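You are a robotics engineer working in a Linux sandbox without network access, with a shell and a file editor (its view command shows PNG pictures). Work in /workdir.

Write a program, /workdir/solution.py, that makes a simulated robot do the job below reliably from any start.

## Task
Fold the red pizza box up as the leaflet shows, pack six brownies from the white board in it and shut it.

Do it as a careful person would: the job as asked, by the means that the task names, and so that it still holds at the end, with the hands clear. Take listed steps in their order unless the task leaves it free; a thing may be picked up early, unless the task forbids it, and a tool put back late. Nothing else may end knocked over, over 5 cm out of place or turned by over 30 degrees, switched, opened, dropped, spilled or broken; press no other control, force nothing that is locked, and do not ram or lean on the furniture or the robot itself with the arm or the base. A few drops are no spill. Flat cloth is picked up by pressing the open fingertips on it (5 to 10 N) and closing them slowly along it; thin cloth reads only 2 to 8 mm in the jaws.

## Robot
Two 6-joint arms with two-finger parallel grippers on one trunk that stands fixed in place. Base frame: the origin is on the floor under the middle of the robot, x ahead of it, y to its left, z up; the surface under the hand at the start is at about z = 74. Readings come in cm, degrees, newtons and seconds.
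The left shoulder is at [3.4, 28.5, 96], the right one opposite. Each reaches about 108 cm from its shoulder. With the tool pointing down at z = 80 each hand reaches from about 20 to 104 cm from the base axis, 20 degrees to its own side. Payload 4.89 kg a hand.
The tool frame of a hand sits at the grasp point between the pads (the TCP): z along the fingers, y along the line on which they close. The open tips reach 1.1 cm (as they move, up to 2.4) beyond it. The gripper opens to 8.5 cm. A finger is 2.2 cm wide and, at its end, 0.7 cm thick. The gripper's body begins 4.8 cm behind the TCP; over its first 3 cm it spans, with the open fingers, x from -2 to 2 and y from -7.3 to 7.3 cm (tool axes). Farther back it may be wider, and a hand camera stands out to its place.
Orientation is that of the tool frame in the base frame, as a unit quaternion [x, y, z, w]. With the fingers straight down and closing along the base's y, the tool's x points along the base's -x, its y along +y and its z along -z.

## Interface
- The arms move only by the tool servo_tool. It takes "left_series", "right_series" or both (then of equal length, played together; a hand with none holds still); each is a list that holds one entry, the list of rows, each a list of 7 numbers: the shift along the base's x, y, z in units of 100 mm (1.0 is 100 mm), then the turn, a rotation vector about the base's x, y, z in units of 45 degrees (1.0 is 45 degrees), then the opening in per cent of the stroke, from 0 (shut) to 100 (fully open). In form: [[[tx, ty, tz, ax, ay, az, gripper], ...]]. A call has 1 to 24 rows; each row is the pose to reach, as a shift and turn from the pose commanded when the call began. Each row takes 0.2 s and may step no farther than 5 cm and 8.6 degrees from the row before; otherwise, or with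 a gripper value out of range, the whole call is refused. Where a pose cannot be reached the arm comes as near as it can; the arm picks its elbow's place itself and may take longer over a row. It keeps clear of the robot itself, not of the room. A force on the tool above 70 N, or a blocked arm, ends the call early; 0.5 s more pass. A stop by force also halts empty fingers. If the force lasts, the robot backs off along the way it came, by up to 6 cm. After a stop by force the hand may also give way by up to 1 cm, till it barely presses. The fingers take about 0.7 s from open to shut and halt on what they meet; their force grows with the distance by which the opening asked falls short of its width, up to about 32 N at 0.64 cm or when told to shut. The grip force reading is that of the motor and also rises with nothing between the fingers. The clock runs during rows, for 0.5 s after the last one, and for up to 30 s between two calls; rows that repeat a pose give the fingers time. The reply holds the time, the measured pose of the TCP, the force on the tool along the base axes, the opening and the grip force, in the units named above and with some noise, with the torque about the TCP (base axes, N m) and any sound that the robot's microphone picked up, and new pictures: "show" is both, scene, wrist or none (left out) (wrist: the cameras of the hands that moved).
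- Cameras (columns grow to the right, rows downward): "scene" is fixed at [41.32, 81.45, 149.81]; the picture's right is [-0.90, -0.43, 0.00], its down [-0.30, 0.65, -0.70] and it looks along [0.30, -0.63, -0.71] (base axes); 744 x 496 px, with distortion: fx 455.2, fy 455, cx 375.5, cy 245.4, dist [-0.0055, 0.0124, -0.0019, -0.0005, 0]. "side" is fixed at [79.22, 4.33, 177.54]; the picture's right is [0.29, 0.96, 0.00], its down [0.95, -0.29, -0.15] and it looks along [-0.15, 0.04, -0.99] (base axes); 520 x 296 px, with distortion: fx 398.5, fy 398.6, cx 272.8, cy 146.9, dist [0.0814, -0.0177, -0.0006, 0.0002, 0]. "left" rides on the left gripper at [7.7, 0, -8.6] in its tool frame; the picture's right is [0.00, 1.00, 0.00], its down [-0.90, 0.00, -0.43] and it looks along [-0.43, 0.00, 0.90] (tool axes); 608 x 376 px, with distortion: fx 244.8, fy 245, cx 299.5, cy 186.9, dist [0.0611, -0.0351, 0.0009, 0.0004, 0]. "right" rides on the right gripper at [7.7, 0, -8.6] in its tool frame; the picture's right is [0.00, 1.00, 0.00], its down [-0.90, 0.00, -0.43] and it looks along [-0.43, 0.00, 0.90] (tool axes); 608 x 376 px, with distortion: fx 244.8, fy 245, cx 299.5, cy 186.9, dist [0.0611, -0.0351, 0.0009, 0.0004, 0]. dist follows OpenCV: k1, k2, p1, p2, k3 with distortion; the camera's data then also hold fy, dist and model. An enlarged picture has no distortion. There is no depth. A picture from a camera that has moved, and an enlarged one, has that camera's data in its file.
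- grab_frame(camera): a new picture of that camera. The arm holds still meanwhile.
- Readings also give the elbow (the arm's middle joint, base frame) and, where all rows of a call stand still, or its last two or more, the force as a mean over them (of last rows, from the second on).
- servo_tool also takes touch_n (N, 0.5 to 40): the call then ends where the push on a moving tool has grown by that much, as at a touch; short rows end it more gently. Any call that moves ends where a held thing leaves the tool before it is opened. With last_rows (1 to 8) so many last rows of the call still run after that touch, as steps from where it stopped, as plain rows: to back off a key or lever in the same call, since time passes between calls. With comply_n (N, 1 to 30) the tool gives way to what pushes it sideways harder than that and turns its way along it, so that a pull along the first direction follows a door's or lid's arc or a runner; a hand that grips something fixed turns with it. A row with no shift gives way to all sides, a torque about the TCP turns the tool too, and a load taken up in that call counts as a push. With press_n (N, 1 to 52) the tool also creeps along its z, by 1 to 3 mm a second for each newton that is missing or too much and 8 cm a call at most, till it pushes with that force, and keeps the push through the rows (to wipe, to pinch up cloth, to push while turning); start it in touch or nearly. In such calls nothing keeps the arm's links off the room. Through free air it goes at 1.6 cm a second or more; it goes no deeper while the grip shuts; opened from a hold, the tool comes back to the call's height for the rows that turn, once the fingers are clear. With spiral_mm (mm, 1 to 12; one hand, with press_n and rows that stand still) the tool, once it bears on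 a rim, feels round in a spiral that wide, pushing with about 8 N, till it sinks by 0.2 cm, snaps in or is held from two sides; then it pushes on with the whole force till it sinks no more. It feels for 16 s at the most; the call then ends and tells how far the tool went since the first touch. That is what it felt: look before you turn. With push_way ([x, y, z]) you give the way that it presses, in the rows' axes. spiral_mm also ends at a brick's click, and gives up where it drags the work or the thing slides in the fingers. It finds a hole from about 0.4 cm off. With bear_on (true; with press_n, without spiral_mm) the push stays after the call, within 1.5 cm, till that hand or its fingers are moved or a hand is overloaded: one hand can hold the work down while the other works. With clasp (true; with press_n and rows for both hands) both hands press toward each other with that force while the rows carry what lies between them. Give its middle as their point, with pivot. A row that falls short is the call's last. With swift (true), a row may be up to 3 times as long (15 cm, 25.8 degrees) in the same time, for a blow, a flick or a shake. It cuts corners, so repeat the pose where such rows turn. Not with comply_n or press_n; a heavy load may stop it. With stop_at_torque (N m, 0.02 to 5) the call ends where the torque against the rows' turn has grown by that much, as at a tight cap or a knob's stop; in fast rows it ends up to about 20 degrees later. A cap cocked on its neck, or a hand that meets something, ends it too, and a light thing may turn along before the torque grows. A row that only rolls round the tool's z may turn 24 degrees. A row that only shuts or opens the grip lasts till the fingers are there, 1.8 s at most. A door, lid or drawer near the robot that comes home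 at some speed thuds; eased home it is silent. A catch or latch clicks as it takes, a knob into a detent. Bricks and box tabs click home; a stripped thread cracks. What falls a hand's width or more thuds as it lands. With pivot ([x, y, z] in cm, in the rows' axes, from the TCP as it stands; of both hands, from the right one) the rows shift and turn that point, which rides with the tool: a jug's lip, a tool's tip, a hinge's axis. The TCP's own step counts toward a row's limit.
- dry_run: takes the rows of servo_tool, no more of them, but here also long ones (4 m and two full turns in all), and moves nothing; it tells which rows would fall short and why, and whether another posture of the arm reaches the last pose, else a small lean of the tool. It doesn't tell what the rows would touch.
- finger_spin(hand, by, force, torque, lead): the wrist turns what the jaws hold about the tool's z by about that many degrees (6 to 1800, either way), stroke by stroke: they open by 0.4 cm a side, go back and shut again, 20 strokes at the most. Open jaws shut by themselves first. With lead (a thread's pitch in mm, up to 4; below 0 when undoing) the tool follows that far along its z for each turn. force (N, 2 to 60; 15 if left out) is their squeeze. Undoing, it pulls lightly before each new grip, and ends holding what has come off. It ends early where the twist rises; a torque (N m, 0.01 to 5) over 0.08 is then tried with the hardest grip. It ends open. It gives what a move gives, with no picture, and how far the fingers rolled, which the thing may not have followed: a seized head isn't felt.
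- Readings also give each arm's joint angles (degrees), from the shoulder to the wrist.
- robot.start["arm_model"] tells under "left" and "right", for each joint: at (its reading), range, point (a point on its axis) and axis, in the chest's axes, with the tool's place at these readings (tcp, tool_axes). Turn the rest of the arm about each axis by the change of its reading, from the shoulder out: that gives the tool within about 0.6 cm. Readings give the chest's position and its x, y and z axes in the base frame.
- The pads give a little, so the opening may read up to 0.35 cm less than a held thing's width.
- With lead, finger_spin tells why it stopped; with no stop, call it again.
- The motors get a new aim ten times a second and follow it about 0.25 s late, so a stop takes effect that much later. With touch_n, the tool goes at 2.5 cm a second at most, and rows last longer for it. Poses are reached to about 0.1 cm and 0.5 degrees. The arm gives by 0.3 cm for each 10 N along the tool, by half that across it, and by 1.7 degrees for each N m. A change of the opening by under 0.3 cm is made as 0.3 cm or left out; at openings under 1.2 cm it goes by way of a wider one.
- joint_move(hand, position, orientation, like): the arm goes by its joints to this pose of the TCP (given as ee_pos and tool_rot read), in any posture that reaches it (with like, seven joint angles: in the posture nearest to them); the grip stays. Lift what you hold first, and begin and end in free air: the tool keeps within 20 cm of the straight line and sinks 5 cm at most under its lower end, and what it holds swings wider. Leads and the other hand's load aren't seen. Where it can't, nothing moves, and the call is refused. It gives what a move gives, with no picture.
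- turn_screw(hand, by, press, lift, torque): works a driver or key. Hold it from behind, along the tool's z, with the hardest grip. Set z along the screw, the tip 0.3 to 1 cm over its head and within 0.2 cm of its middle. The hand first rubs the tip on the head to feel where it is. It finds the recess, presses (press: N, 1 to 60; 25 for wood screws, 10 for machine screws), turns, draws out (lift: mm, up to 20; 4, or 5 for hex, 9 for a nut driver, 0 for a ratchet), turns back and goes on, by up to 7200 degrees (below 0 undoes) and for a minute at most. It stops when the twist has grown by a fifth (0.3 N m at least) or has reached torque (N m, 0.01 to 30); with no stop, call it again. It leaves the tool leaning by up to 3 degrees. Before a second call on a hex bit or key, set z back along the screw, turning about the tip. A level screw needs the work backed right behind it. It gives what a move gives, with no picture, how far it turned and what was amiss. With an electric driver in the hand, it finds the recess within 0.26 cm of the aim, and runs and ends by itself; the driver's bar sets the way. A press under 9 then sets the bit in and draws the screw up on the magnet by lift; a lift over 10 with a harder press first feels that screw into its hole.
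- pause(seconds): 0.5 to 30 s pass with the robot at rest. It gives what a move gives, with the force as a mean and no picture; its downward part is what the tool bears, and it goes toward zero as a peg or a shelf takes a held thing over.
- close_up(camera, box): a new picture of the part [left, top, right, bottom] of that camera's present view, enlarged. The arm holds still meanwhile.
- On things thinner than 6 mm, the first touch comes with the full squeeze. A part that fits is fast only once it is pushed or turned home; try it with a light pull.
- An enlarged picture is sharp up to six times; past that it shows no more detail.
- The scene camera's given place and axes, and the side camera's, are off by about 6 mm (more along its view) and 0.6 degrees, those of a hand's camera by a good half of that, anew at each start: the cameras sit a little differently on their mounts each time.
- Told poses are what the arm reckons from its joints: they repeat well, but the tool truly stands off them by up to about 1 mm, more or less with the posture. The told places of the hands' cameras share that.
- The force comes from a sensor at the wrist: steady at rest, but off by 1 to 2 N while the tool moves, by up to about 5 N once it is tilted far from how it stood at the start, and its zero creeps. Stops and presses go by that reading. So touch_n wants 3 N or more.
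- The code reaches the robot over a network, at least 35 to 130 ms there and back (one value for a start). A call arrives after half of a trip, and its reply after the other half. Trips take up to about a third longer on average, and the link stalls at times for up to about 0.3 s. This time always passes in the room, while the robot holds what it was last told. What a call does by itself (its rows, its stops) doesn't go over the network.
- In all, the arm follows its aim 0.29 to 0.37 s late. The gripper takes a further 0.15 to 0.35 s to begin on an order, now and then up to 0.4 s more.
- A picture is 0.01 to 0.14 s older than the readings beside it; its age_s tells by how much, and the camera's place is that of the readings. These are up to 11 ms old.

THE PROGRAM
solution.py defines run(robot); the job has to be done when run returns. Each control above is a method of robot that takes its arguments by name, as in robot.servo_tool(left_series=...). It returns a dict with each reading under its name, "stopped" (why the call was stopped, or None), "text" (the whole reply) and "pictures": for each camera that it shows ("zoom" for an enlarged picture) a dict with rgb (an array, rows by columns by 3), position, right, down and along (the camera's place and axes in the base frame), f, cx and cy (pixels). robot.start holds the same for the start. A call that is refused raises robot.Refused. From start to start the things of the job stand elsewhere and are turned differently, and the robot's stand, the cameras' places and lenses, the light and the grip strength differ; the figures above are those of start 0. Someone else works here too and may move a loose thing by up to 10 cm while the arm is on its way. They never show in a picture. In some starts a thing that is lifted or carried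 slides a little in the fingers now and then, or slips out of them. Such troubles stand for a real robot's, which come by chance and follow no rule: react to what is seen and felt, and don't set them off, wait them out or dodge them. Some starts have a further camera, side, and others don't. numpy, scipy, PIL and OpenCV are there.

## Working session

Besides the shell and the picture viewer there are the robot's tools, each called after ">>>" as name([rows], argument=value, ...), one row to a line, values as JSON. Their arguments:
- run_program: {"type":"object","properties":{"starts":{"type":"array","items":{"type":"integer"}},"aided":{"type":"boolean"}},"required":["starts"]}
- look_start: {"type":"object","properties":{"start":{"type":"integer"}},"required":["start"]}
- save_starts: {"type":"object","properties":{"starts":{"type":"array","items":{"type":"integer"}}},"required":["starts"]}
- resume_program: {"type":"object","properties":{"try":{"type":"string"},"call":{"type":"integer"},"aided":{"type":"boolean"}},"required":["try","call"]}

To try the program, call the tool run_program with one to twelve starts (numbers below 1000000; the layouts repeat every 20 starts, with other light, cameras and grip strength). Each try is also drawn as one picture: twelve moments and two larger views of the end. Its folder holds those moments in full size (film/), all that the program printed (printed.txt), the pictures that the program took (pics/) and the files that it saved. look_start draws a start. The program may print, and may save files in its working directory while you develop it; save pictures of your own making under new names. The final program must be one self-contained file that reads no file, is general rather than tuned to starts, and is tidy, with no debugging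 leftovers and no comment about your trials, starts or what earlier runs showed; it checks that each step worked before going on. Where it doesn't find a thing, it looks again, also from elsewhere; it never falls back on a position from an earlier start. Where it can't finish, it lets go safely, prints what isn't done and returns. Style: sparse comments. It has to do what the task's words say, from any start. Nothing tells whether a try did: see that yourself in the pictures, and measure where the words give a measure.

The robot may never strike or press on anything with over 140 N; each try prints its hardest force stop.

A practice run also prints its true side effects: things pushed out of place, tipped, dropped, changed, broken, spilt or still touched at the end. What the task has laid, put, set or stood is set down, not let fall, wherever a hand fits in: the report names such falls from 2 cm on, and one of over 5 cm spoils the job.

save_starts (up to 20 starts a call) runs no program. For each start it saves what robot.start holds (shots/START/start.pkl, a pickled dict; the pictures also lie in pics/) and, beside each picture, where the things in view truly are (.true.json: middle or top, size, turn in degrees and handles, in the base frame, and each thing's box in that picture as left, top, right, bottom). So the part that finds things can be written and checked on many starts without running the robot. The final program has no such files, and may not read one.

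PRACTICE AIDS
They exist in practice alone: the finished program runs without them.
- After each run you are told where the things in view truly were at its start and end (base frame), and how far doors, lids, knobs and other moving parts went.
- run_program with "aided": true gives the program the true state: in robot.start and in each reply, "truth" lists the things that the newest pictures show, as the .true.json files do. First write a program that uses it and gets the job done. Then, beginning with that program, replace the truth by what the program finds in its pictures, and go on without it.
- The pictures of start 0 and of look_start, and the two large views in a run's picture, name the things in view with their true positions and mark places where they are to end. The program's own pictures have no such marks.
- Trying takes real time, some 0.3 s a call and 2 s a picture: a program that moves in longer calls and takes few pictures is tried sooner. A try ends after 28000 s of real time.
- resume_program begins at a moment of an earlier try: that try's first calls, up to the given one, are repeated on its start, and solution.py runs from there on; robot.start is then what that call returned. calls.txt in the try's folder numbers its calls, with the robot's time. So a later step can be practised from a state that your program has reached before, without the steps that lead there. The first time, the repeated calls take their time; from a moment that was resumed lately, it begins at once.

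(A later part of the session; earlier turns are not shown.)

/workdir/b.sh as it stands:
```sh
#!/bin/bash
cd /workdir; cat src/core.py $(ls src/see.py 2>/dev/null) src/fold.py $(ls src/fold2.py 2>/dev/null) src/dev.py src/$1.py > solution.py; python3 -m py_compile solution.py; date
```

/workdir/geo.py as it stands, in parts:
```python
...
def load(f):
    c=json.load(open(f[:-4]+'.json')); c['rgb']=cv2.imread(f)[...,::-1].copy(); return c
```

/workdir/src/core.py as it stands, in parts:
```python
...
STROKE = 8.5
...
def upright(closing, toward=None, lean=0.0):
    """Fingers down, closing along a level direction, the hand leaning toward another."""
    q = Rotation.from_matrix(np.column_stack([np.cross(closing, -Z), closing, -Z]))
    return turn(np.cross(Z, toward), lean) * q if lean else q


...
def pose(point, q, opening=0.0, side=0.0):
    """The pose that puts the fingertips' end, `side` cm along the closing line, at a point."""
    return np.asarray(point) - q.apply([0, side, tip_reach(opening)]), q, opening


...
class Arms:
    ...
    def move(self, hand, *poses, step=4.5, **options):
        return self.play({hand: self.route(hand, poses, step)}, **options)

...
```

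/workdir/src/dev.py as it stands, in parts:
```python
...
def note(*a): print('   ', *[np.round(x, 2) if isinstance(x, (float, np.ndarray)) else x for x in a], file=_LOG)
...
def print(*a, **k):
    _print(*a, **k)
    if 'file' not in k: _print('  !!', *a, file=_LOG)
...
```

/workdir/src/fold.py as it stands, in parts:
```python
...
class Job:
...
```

```bash
cd /workdir && cat > src/p1.py <<'EOF'

def main(robot):
    job = Job(robot); arms = job.arms
    def dry(hand, poses):
        p0, q0, _ = arms.aim[hand]
        rows = [[*map(float, (p - p0) / 10), *map(float, (q * q0.inv()).as_rotvec(degrees=True) / 45), 0.0] for p, q, _ in poses]
        return robot.dry_run(**{hand + '_series': [rows]})
    arms.move('right', (np.array([55, -30, 100.]), upright(Y), STROKE))
    first = True
    for name, closing in (('+U', X), ('-U', -X), ('+V', Y)):
        for lean in (-15, 0, 15):
            for y in (14, 24, 34, 44, 54):
                q = upright(closing, -X, lean)
                poses = [pose([x, y, 76.5], q) for x in np.arange(43, 19.5, -1)]
                r = dry('left', poses)
                t = r['text']
                if first: note(t); note(list(r.keys())); first = False
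                note(name, lean, y, t.replace('\n', ' | ')[:260])
EOF
./b.sh p1; python3 - <<'EOF'
import json,glob
for s in range(20):
    T={}
    for f in glob.glob(f'/workdir/shots/{s}/pics/*.true.json'):
        d=json.load(open(f))
        for t in (d if isinstance(d,list) else d.get('things',[])):
            T[t['name']]=t
    out=[]
    for n,t in T.items():
        if n.startswith('red pizza box ') or 'brownie' in n: continue
        c=t.get('centre') or t.get('top') or t.get('middle')
        out.append(f"{n}@{c[0]:.0f},{c[1]:.0f} sz{[round(x) for x in t.get('size',[])]} y{t.get('yaw','')}")
    print(s,'; '.join(out))
EOF
```

```text
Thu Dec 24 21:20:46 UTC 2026
0 red pizza box@67,21 sz[19, 20, 0] y-17.0; white board@66,-15 sz[17, 25, 1] y-80.0
1 red pizza box@56,30 sz[19, 20, 0] y-3.0; leaflet@85,25 sz[42, 19, 26] y-95.0; skinning box front clip@57,-25 sz[] y; white board@61,-8 sz[17, 25, 1] y-98.0; skinning box lid@57,-32 sz[18, 12, 3] y-180.0; skinning box right clip@47,-32 sz[] y
2 red pizza box@52,16 sz[19, 20, 0] y0.0
3 red pizza box@61,15 sz[19, 20, 0] y-2.0; leaflet@85,16 sz[42, 19, 26] y-93.0; skinning box left clip@67,-42 sz[] y; skinning box back clip@57,-50 sz[] y; skinning box lid@57,-42 sz[18, 12, 3] y-180.0; skinning box front clip@57,-35 sz[] y
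4 red pizza box@69,16 sz[19, 20, 0] y7.0; skinning box right clip@57,-42 sz[] y; skinning box front clip@67,-35 sz[] y; skinning box lid@67,-42 sz[18, 12, 3] y-180.0; white board@72,-21 sz[17, 25, 1] y-99.0; skinning box back clip@67,-50 sz[] y
5 red pizza box@61,14 sz[19, 20, 0] y0.0; skinning box right clip@57,-48 sz[] y; skinning box front clip@67,-40 sz[] y; skinning box lid@67,-48 sz[18, 12, 3] y-180.0
6 red pizza box@57,18 sz[19, 20, 0] y2.0; skinning box left clip@67,-42 sz[] y; skinning box front clip@57,-35 sz[] y; skinning box lid@57,-42 sz[18, 12, 3] y-180.0; skinning box back clip@57,-50 sz[] y; tea towel@86,-27 sz[] y; skinning box right clip@47,-42 sz[] y
7 red pizza box@56,22 sz[19, 20, 0] y31.0; skinning box left clip@67,-38 sz[] y; skinning box lid@57,-38 sz[18, 12, 3] y-180.0; skinning box front clip@57,-30 sz[] y; skinning box back clip@57,-45 sz[] y; leaflet@85,18 sz[42, 19, 26] y-88.0
8 red pizza box@53,24 sz[19, 20, 0] y7.0; leaflet@80,19 sz[42, 19, 26] y-93.0; skinning box left clip@62,-38 sz[] y
9 red pizza box@51,16 sz[19, 20, 0] y-11.0; skinning box front clip@52,-35 sz[] y; skinning box lid@52,-42 sz[18, 12, 3] y-180.0; skinning box left clip@62,-42 sz[] y
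10 red pizza box@58,24 sz[19, 20, 0] y-9.0; skinning box front clip@57,-30 sz[] y; skinning box lid@57,-38 sz[18, 12, 3] y-180.0; white board@60,-13 sz[17, 25, 1] y-91.0; skinning box left clip@67,-38 sz[] y
11 red pizza box@63,26 sz[19, 20, 0] y-5.0; skinning box front clip@67,-30 sz[] y; skinning box right clip@57,-38 sz[] y; skinning box lid@67,-38 sz[18, 12, 3] y-180.0; skinning box back clip@67,-45 sz[] y
12 red pizza box@59,14 sz[19, 20, 0] y-11.0; skinning box front clip@62,-35 sz[] y; white board@64,-20 sz[17, 25, 1] y-96.0; skinning box right clip@52,-42 sz[] y; skinning box lid@62,-42 sz[18, 12, 3] y-180.0; leaflet@90,16 sz[42, 19, 26] y-97.0
13 red pizza box@53,15 sz[19, 20, 0] y-17.0; leaflet@80,7 sz[42, 19, 26] y-93.0
14 red pizza box@46,23 sz[19, 20, 0] y10.0; leaflet@74,18 sz[42, 19, 26] y-90.0; skinning box front clip@47,-30 sz[] y; skinning box left clip@57,-38 sz[] y; skinning box lid@47,-38 sz[18, 12, 3] y-180.0; white board@46,-14 sz[17, 25, 1] y-177.0
15 red pizza box@56,24 sz[19, 20, 0] y14.0; leaflet@85,20 sz[42, 19, 26] y-91.0; skinning box left clip@67,-38 sz[] y; skinning box lid@57,-38 sz[18, 12, 3] y-180.0; skinning box front clip@57,-30 sz[] y
16 red pizza box@48,17 sz[19, 20, 0] y7.0; skinning box left clip@57,-38 sz[] y; skinning box front clip@47,-30 sz[] y; skinning box lid@47,-38 sz[18, 12, 3] y-180.0; skinning box back clip@47,-45 sz[] y; white board@47,-16 sz[17, 25, 1] y-98.0; skinning box right clip@37,-38 sz[] y; tea towel@76,-22 sz[] y; leaflet@76,20 sz[42, 19, 26] y-91.0
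17 red pizza box@57,22 sz[19, 20, 0] y-10.0
18 red pizza box@48,32 sz[19, 20, 0] y-7.0; leaflet@75,24 sz[42, 19, 26] y-90.0; tea towel@76,-17 sz[] y; skinning box left clip@57,-32 sz[] y; second window handle@93,41 sz[] y; yellow t-shirt@75,60 sz[] y
19 red pizza box@63,20 sz[19, 20, 0] y-5.0; leaflet@90,19 sz[42, 19, 26] y-90.0; skinning box front clip@62,-30 sz[] y; skinning box lid@62,-38 sz[18, 12, 3] y-180.0
```

>>> run_program(starts=[18], aided=true)

```text
start 18: the program ran to its end; ended at 5 s after 46 calls; force stops 0; side effects: none; picture: runs/039_start18/film.png
truly, at the start (base frame, cm): red pizza box middle [48.3, 31.7, 74.1], turned -7.0 degrees; brownie middle [46.2, -1.1, 76.2], turned -178.0 degrees; red pizza box inside top [48.3, 31.9, 74.3], turned -7.0 degrees; brownie middle [47.9, -17.0, 76.2], turned -179.0 degrees; brownie middle [47.1, -9.1, 76.2], turned -169.0 degrees; brownie middle [39.1, -9.9, 76.2], turned -172.0 degrees; brownie middle [38.3, -2.0, 76.2], turned -171.0 degrees; brownie middle [40.0, -17.9, 76.2], turned -176.0 degrees; leaflet middle [74.7, 23.6, 87.3], turned -90.0 degrees; red pizza box right side middle [60.3, 30.3, 74.1], turned to 0.0 degrees (shut 90.0, open 0.0); tea towel middle [75.5, -17.1, 76.0], its own corners [[76.9, -31.7, 74.1], [81.7, -18.0, 74.1], [70.2, -5.9, 74.1], [70.5, -16.1, 76.4]], 21% lying open; red pizza box right back ear middle [61.7, 42.8, 74.1], turned to 0.0 degrees (shut 90.0, open 0.0); red pizza box right front ear middle [58.8, 17.7, 74.1], turned to -0.0 degrees (shut 90.0, open 0.0); skinning box left clip middle [57.3, -32.5, 74.6], turned to 0.0 degrees (shut 0.0, open 90.0); second window handle middle [92.9, 40.6, 122.7], turned to 0.0 degrees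 (shut 0.0, open 90.0); yellow t-shirt middle [75.4, 59.7, 77.1], its own corners (two of the hem, then the upper outer ends) [[78.6, 60.8, 74.9], [76.0, 61.5, 74.1], [69.6, 68.3, 74.1], [78.1, 49.7, 74.2]], the middle of its top edge [71.0, 58.0, 74.2], 21% lying open
truly, at the end (base frame, cm): red pizza box middle [48.3, 31.7, 74.1], turned -7.0 degrees; brownie middle [46.2, -1.1, 76.2], turned -178.0 degrees; red pizza box inside top [48.3, 31.9, 74.3], turned -7.0 degrees; brownie middle [47.9, -17.0, 76.2], turned -179.0 degrees; brownie middle [47.1, -9.1, 76.2], turned -169.0 degrees; brownie middle [39.1, -9.9, 76.2], turned -172.0 degrees; brownie middle [38.3, -2.0, 76.2], turned -171.0 degrees; brownie middle [40.0, -17.9, 76.2], turned -176.0 degrees; leaflet middle [74.7, 23.6, 87.3], turned -90.0 degrees; skinning box left clip middle [57.3, -32.5, 74.6], turned to 0.0 degrees (shut 0.0, open 90.0); skinning box lid middle [47.0, -32.5, 75.7], turned -180.0 degrees; red pizza box right side middle [60.3, 30.3, 74.1], turned to 0.0 degrees (shut 90.0, open 0.0); skinning box front clip middle [47.0, -25.1, 74.6], turned to 0.0 degrees (shut 0.0, open 90.0); red pizza box right back ear middle [61.7, 42.8, 74.1], turned to 0.0 degrees (shut 90.0, open 0.0); skinning box back clip middle [47.0, -39.9, 74.6], turned to 0.0 degrees (shut 0.0, open 90.0); red pizza box right front ear middle [58.8, 17.7, 74.1], turned to -0.0 degrees (shut 90.0, open 0.0)
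truly, parts that move: red pizza box right side turns from 90 (shut) to 0 (open) degrees: 0 at the start, 0 to 0 on the way, 0 at the end; red pizza box right back ear turns from 90 (shut) to 0 (open) degrees: 0 at the start, 0 to 0 on the way, 0 at the end; red pizza box right front ear turns from 90 (shut) to 0 (open) degrees: -0 at the start, -0 to -0 on the way, -0 at the end; skinning box left clip turns from 0 (shut) to 90 (open) degrees: 0 at the start, 0 to 0 on the way, 0 at the end; second window handle turns from 0 (shut) to 90 (open) degrees: 0 at the start, 0 to 0 on the way, 0 at the end; skinning box front clip turns from 0 (shut) to 90 (open) degrees: 0 at the start, 0 to 0 on the way, 0 at the end; skinning box back clip turns from 0 (shut) to 90 (open) degrees: 0 at the start, 0 to 0 on the way, 0 at the end
```

```bash
cd /workdir && cut -c1-330 runs/039_start18/log.txt
```

```text
    left hand would fall short: row 24 (row 24: the arm would meet the robot's body; short by 1.2 cm and 0.0 degrees; no clear posture reaches the last pose from here; it does with the tool turned by [0.0, 15.0, 0.0] degrees about the base axes)
    ['stopped', 'text', 'left hand would fall short', 'truth', 'pictures']
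    +U -15 14 left hand would fall short: row 24 (row 24: the arm would meet the robot's body; short by 1.2 cm and 0.0 degrees; no clear posture reaches the last pose from here; it does with the tool turned by [0.0, 15.0, 0.0] degrees about the base axes)
    +U -15 24 left hand would fall short: row 24 (row 24: the arm would meet the robot's body; short by 1.2 cm and 0.0 degrees; no clear posture reaches the last pose from here; it does with the tool turned by [0.0, 15.0, 0.0] degrees about the base axes)
    +U -15 34 left hand would fall short: row 21, 22, 23, 24 (row 21: the arm would meet the robot's body; short by 0.9 cm and 0.0 degrees; no clear posture reaches the last pose from here; it does with the tool turned by [0.0, 15.0, 0.0] degrees about the base axes)
    +U -15 44 left hand would fall short: row 19, 20, 21, 22, 23, 24 (row 19: the arm would meet the robot's body; short by 0.4 cm and 0.0 degrees; no clear posture reaches the last pose from here; it does with the tool turned by [0.0, 30.0, 0.0] degrees about the base axes
    +U -15 54 left hand would fall short: row 22, 23, 24 (row 22: the arm would meet the robot's body; short by 1.0 cm and 0.0 degrees; no clear posture reaches the last pose from here; it does with the tool turned by [0.0, 15.0, 0.0] degrees about the base axes)
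    +U 0 14 left hand would fall short: row 23, 24 (row 23: the arm would meet the robot's body; short by 1.1 cm and 0.0 degrees; no clear posture reaches the last pose from here; it does with the tool turned by [0.0, 30.0, 0.0] degrees about the base axes)
    +U 0 24 left hand would fall short: row 19, 20, 21, 22, 23, 24 (row 19: the arm would meet the robot's body; short by 0.9 cm and 0.0 degrees; no clear posture reaches the last pose from here; it does with the tool turned by [0.0, 30.0, 0.0] degrees about the base axes
    +U 0 34 left hand would fall short: row 13, 14, 15, 16, 17, 18, 19, 20, 21, 22, 23, 24 (row 13: the arm would meet the robot's body; short by 0.6 cm and 0.0 degrees; no clear posture reaches the last pose from here; it does with the tool turned by [0.0, 30.0, 0.0] deg
    +U 0 44 left hand would fall short: row 12, 13, 14, 15, 16, 17, 18, 19, 20, 21, 22, 23, 24 (row 12: the arm would meet the robot's body; short by 0.8 cm and 0.0 degrees; no clear posture reaches the last pose from here)
    +U 0 54 left hand would fall short: row 15, 16, 17, 18, 19, 20, 21, 22, 23, 24 (row 15: the arm would meet the robot's body; short by 1.0 cm and 0.0 degrees; no clear posture reaches the last pose from here; it does with the tool turned by [0.0, 30.0, 0.0] degrees abo
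    +U 15 14 left hand would fall short: row 21, 22, 23, 24 (row 21: the arm would meet the robot's body; short by 0.5 cm and 0.0 degrees; no clear posture reaches the last pose from here)
    +U 15 24 left hand would fall short: row 11, 12, 13, 14, 15, 16, 17, 18, 19, 20, 21, 22, 23, 24 (row 11: the arm would meet the robot's body; short by 1.0 cm and 0.0 degrees; no clear posture reaches the last pose from here)
    +U 15 34 left hand would fall short: row 5, 6, 7, 8, 9, 10, 11, 12, 13, 14, 15, 16, 17, 18, 19, 20, 21, 22, 23, 24 (row 5: the arm would meet the robot's body; short by 0.5 cm and 0.0 degrees; no clear posture reaches the last pose from here)
    +U 15 44 left hand would fall short: row 4, 5, 6, 7, 8, 9, 10, 11, 12, 13, 14, 15, 16, 17, 18, 19, 20, 21, 22, 23, 24 (row 4: the arm would meet the robot's body; short by 0.5 cm and 0.0 degrees; no clear posture reaches the last pose from here)
    +U 15 54 left hand would fall short: row 7, 8, 9, 10, 11, 12, 13, 14, 15, 16, 17, 18, 19, 20, 21, 22, 23, 24 (row 7: the arm would meet the robot's body; short by 0.6 cm and 0.0 degrees; no clear posture reaches the last pose from here)
    -U -15 14 left hand would fall short: row 24 (row 24: the arm would meet the robot's body; short by 1.2 cm and 0.0 degrees; no clear posture reaches the last pose from here; it does with the tool turned by [0.0, 15.0, 0.0] degrees about the base axes)
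    -U -15 24 left hand would fall short: row 24 (row 24: the arm would meet the robot's body; short by 1.2 cm and 0.0 degrees; no clear posture reaches the last pose from here; it does with the tool turned by [0.0, 15.0, 0.0] degrees about the base axes)
    -U -15 34 left hand would fall short: row 21, 22, 23, 24 (row 21: the arm would meet the robot's body; short by 0.9 cm and 0.0 degrees; no clear posture reaches the last pose from here; it does with the tool turned by [0.0, 15.0, 0.0] degrees about the base axes)
    -U -15 44 left hand would fall short: row 19, 20, 21, 22, 23, 24 (row 19: the arm would meet the robot's body; short by 0.4 cm and 0.0 degrees; no clear posture reaches the last pose from here; it does with the tool turned by [0.0, 30.0, 0.0] degrees about the base axes
    -U -15 54 left hand would fall short: row 22, 23, 24 (row 22: the arm would meet the robot's body; short by 1.0 cm and 0.0 degrees; no clear posture reaches the last pose from here; it does with the tool turned by [0.0, 15.0, 0.0] degrees about the base axes)
    -U 0 14 left hand would fall short: row 23, 24 (row 23: the arm would meet the robot's body; short by 1.1 cm and 0.0 degrees; no clear posture reaches the last pose from here; it does with the tool turned by [0.0, 30.0, 0.0] degrees about the base axes)
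    -U 0 24 left hand would fall short: row 19, 20, 21, 22, 23, 24 (row 19: the arm would meet the robot's body; short by 0.9 cm and 0.0 degrees; no clear posture reaches the last pose from here; it does with the tool turned by [0.0, 30.0, 0.0] degrees about the base axes
    -U 0 34 left hand would fall short: row 13, 14, 15, 16, 17, 18, 19, 20, 21, 22, 23, 24 (row 13: the arm would meet the robot's body; short by 0.6 cm and 0.0 degrees; no clear posture reaches the last pose from here; it does with the tool turned by [0.0, 30.0, 0.0] deg
    -U 0 44 left hand would fall short: row 12, 13, 14, 15, 16, 17, 18, 19, 20, 21, 22, 23, 24 (row 12: the arm would meet the robot's body; short by 0.8 cm and 0.0 degrees; no clear posture reaches the last pose from here)
    -U 0 54 left hand would fall short: row 15, 16, 17, 18, 19, 20, 21, 22, 23, 24 (row 15: the arm would meet the robot's body; short by 1.0 cm and 0.0 degrees; no clear posture reaches the last pose from here; it does with the tool turned by [0.0, 30.0, 0.0] degrees abo
    -U 15 14 left hand would fall short: row 21, 22, 23, 24 (row 21: the arm would meet the robot's body; short by 0.5 cm and 0.0 degrees; no clear posture reaches the last pose from here)
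    -U 15 24 left hand would fall short: row 11, 12, 13, 14, 15, 16, 17, 18, 19, 20, 21, 22, 23, 24 (row 11: the arm would meet the robot's body; short by 1.0 cm and 0.0 degrees; no clear posture reaches the last pose from here)
    -U 15 34 left hand would fall short: row 5, 6, 7, 8, 9, 10, 11, 12, 13, 14, 15, 16, 17, 18, 19, 20, 21, 22, 23, 24 (row 5: the arm would meet the robot's body; short by 0.5 cm and 0.0 degrees; no clear posture reaches the last pose from here)
    -U 15 44 left hand would fall short: row 4, 5, 6, 7, 8, 9, 10, 11, 12, 13, 14, 15, 16, 17, 18, 19, 20, 21, 22, 23, 24 (row 4: the arm would meet the robot's body; short by 0.5 cm and 0.0 degrees; no clear posture reaches the last pose from here)
    -U 15 54 left hand would fall short: row 7, 8, 9, 10, 11, 12, 13, 14, 15, 16, 17, 18, 19, 20, 21, 22, 23, 24 (row 7: the arm would meet the robot's body; short by 0.6 cm and 0.0 degrees; no clear posture reaches the last pose from here)
    +V -15 14 every row is in reach
    +V -15 24 every row is in reach
    +V -15 34 left hand would fall short: row 21, 22, 23, 24 (row 21: the arm would meet the robot's body; short by 0.9 cm and 0.0 degrees; no clear posture reaches the last pose from here; it does with the tool turned by [0.0, 15.0, 0.0] degrees about the base axes)
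    +V -15 44 left hand would fall short: row 19, 20, 21, 22, 23, 24 (row 19: the arm would meet the robot's body; short by 0.4 cm and 0.0 degrees; no clear posture reaches the last pose from here; it does with the tool turned by [-10.0, 11.0, 3.0] degrees about the base ax
    +V -15 54 left hand would fall short: row 22, 23, 24 (row 22: the arm would meet the robot's body; short by 1.0 cm and 0.0 degrees; no clear posture reaches the last pose from here; it does with the tool turned by [-14.0, 0.0, 4.0] degrees about the base axes)
    +V 0 14 every row is in reach
    +V 0 24 left hand would fall short: row 19, 20, 21, 22, 23, 24 (row 19: the arm would meet the robot's body; short by 0.9 cm and 0.0 degrees; another posture of the arm reaches the last pose)
    +V 0 34 left hand would fall short: row 13, 14, 15, 16, 17, 18, 19, 20, 21, 22, 23, 24 (row 13: the arm would meet the robot's body; short by 0.6 cm and 0.0 degrees; no clear posture reaches the last pose from here; it does with the tool turned by [0.0, 30.0, 0.0] deg
    +V 0 44 left hand would fall short: row 12, 13, 14, 15, 16, 17, 18, 19, 20, 21, 22, 23, 24 (row 12: the arm would meet the robot's body; short by 0.8 cm and 0.0 degrees; no clear posture reaches the last pose from here; it does with the tool turned by [-21.0, 21.0, 0.
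    +V 0 54 left hand would fall short: row 15, 16, 17, 18, 19, 20, 21, 22, 23, 24 (row 15: the arm would meet the robot's body; short by 1.0 cm and 0.0 degrees; another posture of the arm reaches the last pose)
    +V 15 14 every row is in reach
    +V 15 24 left hand would fall short: row 11, 12, 13, 14, 15, 16, 17, 18, 19, 20, 21, 22, 23, 24 (row 11: the arm would meet the robot's body; short by 1.0 cm and 0.0 degrees; another posture of the arm reaches the last pose)
    +V 15 34 left hand would fall short: row 5, 6, 7, 8, 9, 10, 11, 12, 13, 14, 15, 16, 17, 18, 19, 20, 21, 22, 23, 24 (row 5: the arm would meet the robot's body; short by 0.5 cm and 0.0 degrees; no clear posture reaches the last pose from here; it does with the tool turn
    +V 15 44 left hand would fall short: row 4, 5, 6, 7, 8, 9, 10, 11, 12, 13, 14, 15, 16, 17, 18, 19, 20, 21, 22, 23, 24 (row 4: the arm would meet the robot's body; short by 0.5 cm and 0.0 degrees; no clear posture reaches the last pose from here)
    +V 15 54 left hand would fall short: row 7, 8, 9, 10, 11, 12, 13, 14, 15, 16, 17, 18, 19, 20, 21, 22, 23, 24 (row 7: the arm would meet the robot's body; short by 0.6 cm and 0.0 degrees; no clear posture reaches the last pose from here; it does with the tool turned by 
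```

View /workdir/runs/038_start0/film.png

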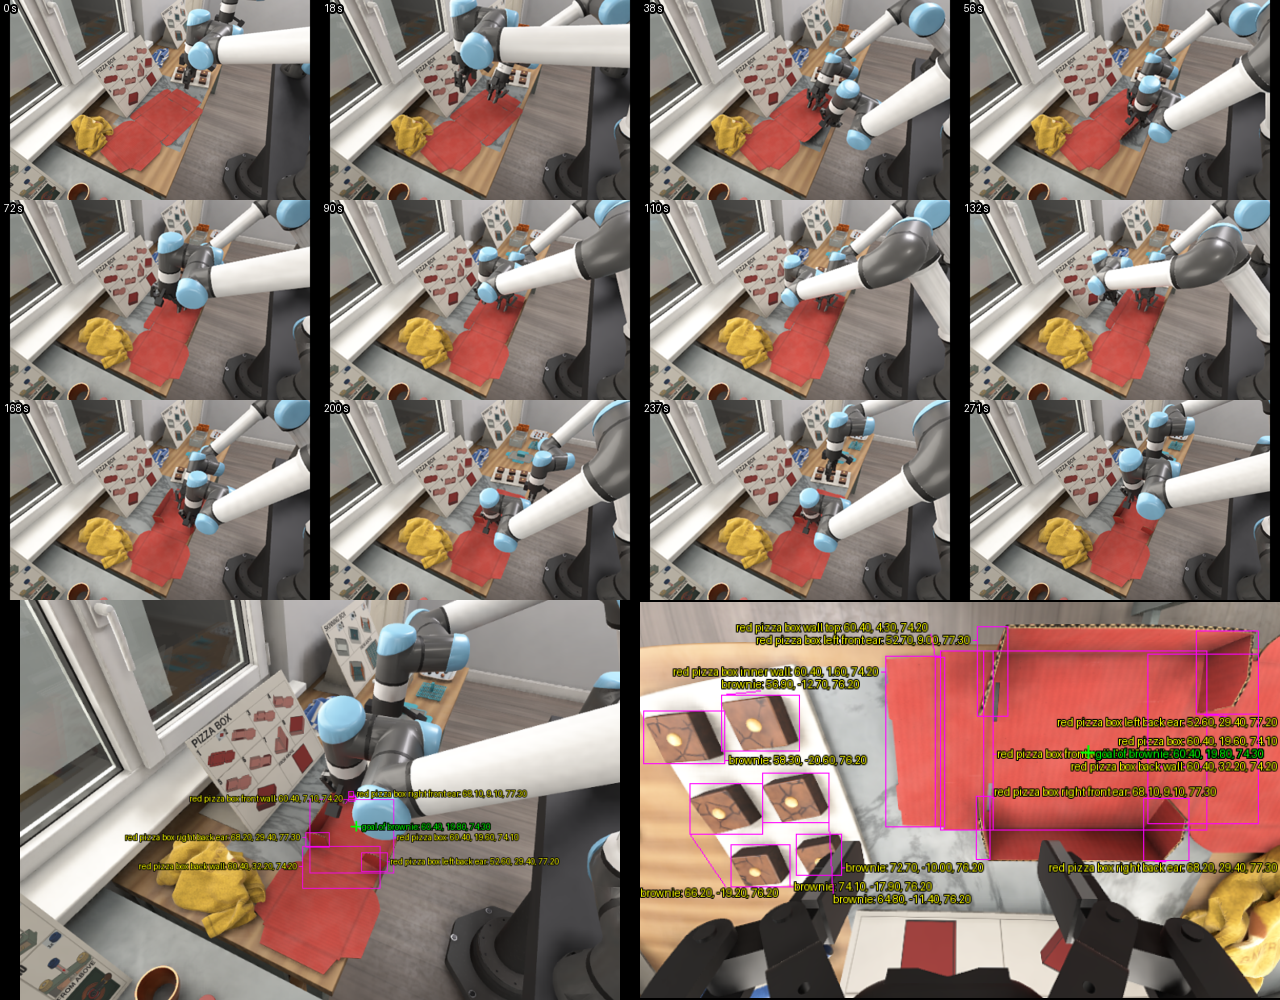

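```bash
cd /workdir && cat > v/vw.py <<'EOF'
import sys,pickle,cv2,numpy as np
ims=[]
for p in sys.argv[2:]:
    d=pickle.load(open(p,'rb')); im=cv2.imdecode(d['pic']['png'],1); cv2.putText(im,p[5:],(4,14),0,0.45,(255,255,0),1); ims.append(im)
while len(ims)%2: ims.append(ims[0]*0)
cv2.imwrite(sys.argv[1],np.vstack([np.hstack(ims[i:i+2]) for i in range(0,len(ims),2)]))
EOF
python3 v/vw.py /tmp/a.png runs/038_start0/view001.pkl runs/038_start0/view002.pkl runs/038_start11/view001.pkl runs/038_start11/view002.pkl runs/038_start13/view001.pkl runs/038_start13/view002.pkl
```

```text
(no output)
```

View /tmp/a.png

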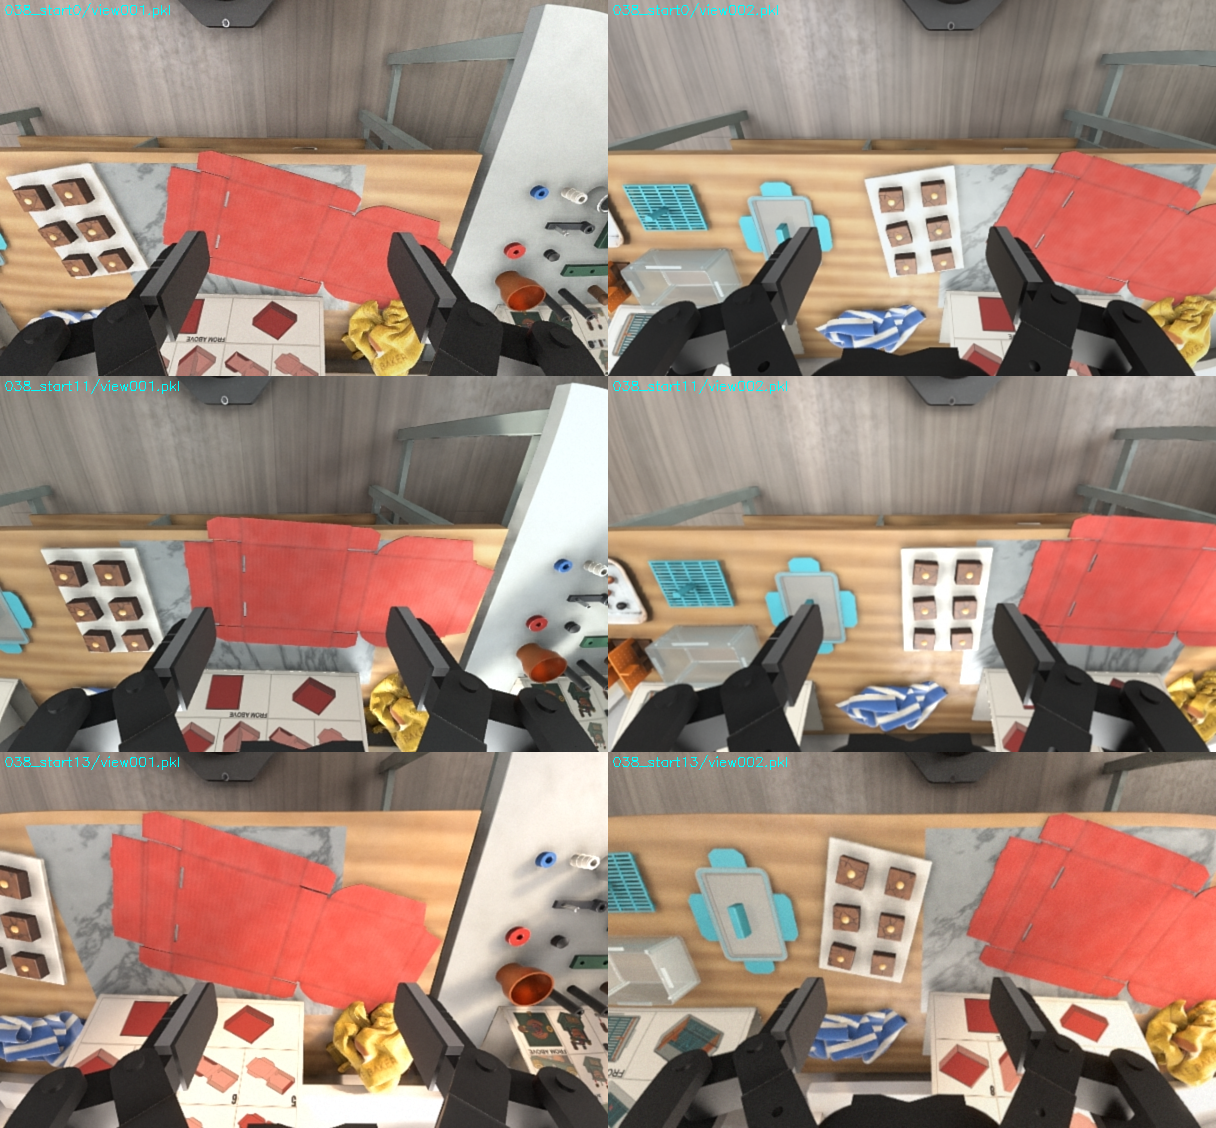

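```bash
cd /workdir && ls shots/0 shots/0/pics runs/038_start0/film; python3 - <<'EOF'
import pickle,cv2,numpy as np,json,glob
ims=[]
for s in range(20):
    d=pickle.load(open(f'/workdir/shots/{s}/start.pkl','rb'))
    p=d['pictures']['left']; im=p['rgb'][...,::-1].copy()
    im=im[100:376,200:608].copy()
    cv2.putText(im,str(s),(4,24),0,0.8,(255,255,0),2); ims.append(im)
cv2.imwrite('/tmp/a.png',np.vstack([np.hstack(ims[i:i+4]) for i in range(0,20,4)]))
EOF
```

```text
runs/038_start0/film:
00_0s.png
01_18s.png
02_38s.png
03_56s.png
04_72s.png
05_90s.png
06_110s.png
07_132s.png
08_168s.png
09_200s.png
10_237s.png
11_271s.png

shots/0:
pics
start.pkl

shots/0/pics:
000_left.json
000_left.png
000_left.true.json
000_right.json
000_right.png
000_right.true.json
000_scene.json
000_scene.png
000_scene.true.json
000_side.json
000_side.png
000_side.true.json
```

View /tmp/a.png

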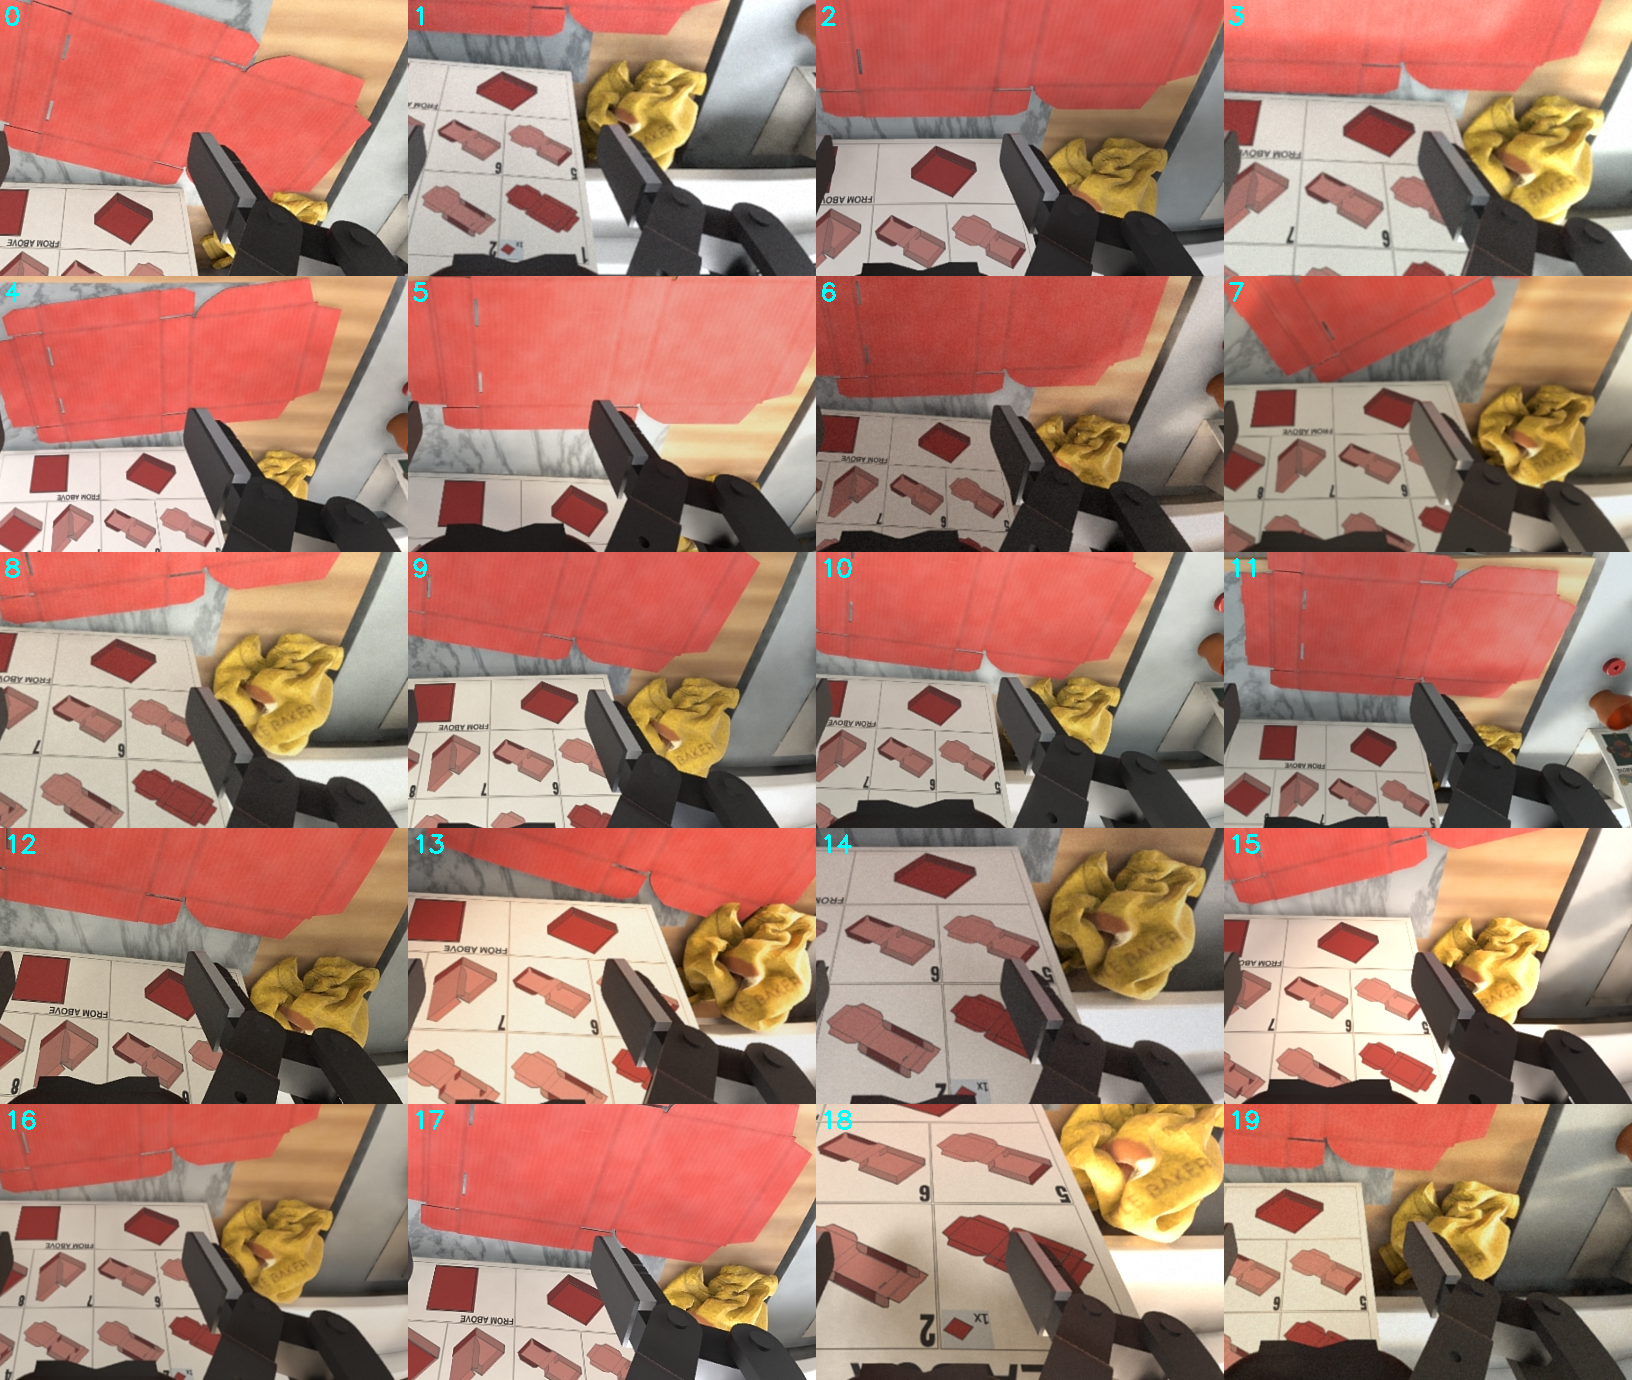

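```bash
cd /workdir && ls runs/038_start13/film; grep -E "look|wall held" runs/038_start13/log.txt | cut -c1-120 | head -30; python3 - <<'EOF'
import cv2,numpy as np,glob,pickle
rows=[]
for s in (0,13):
    fs=sorted(glob.glob(f'/workdir/runs/038_start{s}/film/*.png'))
    ims=[]
    for f in [fs[0],fs[2],fs[3],fs[4],fs[-1]]:
        im=cv2.imread(f); 
        H,W=im.shape[:2]
        im=cv2.resize(im,(744,496))
        c=im[230:496,110:440] if s==0 else im[150:416,130:460]
        c=c.copy(); cv2.putText(c,f[-10:],(4,24),0,0.6,(255,255,0),2); ims.append(c)
    rows.append(np.hstack(ims))
cv2.imwrite('/tmp/a.png',np.vstack(rows))
EOF
python3 v/vw.py /tmp/b.png runs/038_start0/view0{11,13,14,20}.pkl runs/038_start13/view0{09,11,12,13}.pkl
```

```text
00_0s.png
01_24s.png
02_40s.png
03_65s.png
04_88s.png
05_111s.png
06_133s.png
07_172s.png
08_217s.png
09_271s.png
10_323s.png
11_377s.png
3 look#1 l [52.88 15.47] -16.8 q=205/252=0.81 d=0.06 err=[0.08 0.07] 0.2 
6 look#3 l [52.9  15.54] -16.6 q=170/212=0.80 d=0.07 err=[0.1  0.14] 0.4 
8 look#5 l [52.85 15.5 ] -16.8 q=195/269=0.72 d=0.05 err=[0.05 0.1 ] 0.2 
10 look#7 l [52.99 15.49] -16.7 q=134/212=0.63 d=0.06 err=[0.19 0.09] 0.3 
10 look#7 l [52.88 15.44] -16.8 q=1210/1362=0.89 d=0.04 err=[0.08 0.04] 0.2 
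15 look#9 l [52.92 15.34] -16.8 q=143/162=0.88 d=0.07 err=[ 0.12 -0.06] 0.2 
21 look#10 l [52.92 15.35] -16.8 q=133/162=0.82 d=0.07 err=[ 0.12 -0.05] 0.2 
36 look#11 l [52.91 15.41] -16.7 q=137/173=0.79 d=0.08 err=[0.11 0.11] 0.3 NW=-3/0
51 look#12 l [52.91 15.37] -16.8 q=138/173=0.80 d=0.08 err=[0.11 0.07] 0.2 NW=-3/0
74 look#13 l [53.38 15.1 ] -17.8 q=106/142=0.75 d=0.09 err=[0.08 0.1 ] 0.2 NW=78/77
80 wall held l tip=[-10.06   4.08   2.33] F=[ 0.  -1.1  0.5] op=0.28 gf=29.3 oF=[ 3. -0. 40.] 
89 look#14 l [48.36 11.48] -0.2 q=130/150=0.87 d=0.08 err=[0.06 0.08] -0.2 
91 look#15 l [48.43 11.43] -0.1 q=141/150=0.94 d=0.07 err=[0.13 0.03] -0.1 
95 look#16 l [48.32 11.42] -0.2 q=130/150=0.87 d=0.07 err=[0.02 0.02] -0.2 
110 look#17 l [48.25 11.37] 0.3 q=131/170=0.77 d=0.08 err=[0.15 0.07] 0.3 FW=-1/0
134 look#18 l [48.11 11.33] 0.7 q=107/144=0.74 d=0.09 err=[0.11 0.03] -0.3 FW=76/76
146 look#19 l [48.05 11.34] 0.6 q=128/155=0.83 d=0.09 err=[0.05 0.04] -0.4 FBE=91/91
157 look#20 l [48.11 11.34] 0.7 q=138/172=0.80 d=0.08 err=[0.11 0.14] -0.3 NBE=91/nan
165 look#21 r [48.07 11.29] 0.5 q=114/127=0.90 d=0.06 err=[0.07 0.09] -0.5 
170 look#22 r [48.08 11.29] 0.4 q=113/127=0.89 d=0.06 err=[0.08 0.09] -0.6 
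180 look#23 r [48.08 11.34] 0.5 q=111/131=0.85 d=0.06 err=[0.08 0.14] -0.5 FFE=76/77
189 look#24 r [48.09 11.3 ] 0.4 q=134/148=0.91 d=0.06 err=[0.09 0.1 ] -0.6 NFE=75/76 NBE=97/91
202 look#25 r [48.08 11.77] 0.2 q=132/146=0.90 d=0.08 err=[0.08 0.17] -0.8 inner=35/36
214 look#26 r [48.1  11.64] 0.3 q=106/150=0.71 d=0.09 err=[0.1  0.04] -0.7 front=45/45
258 look#27 r [50.61  9.12] 2.7 q=102/157=0.65 d=0.10 err=[0.11 0.02] -0.3 front=48/nan top=51/28 inner=20/73
262 look#28 r [50.57  9.13] 2.6 q=105/135=0.78 d=0.09 err=[0.07 0.03] -0.4 top=54/28 inner=22/73
267 look#29 r [50.62  9.11] 2.6 q=99/131=0.76 d=0.12 err=[0.12 0.01] -0.4 top=61/28 inner=26/73
312 look#30 r [50.35 15.01] 1.4 q=99/155=0.64 d=0.20 err=[ 0.05 -0.49] -0.6 front=17/12 top=53/9 inner=21/72 NFE=83/76 F
316 look#31 r [50.35 15.6 ] 1.4 q=117/147=0.80 d=0.08 err=[0.05 0.1 ] -0.6 top=55/9 inner=23/72
322 look#32 r [50.37 15.59] 1.2 q=112/147=0.76 d=0.08 err=[0.07 0.09] -0.8 top=55/9 inner=23/72
```

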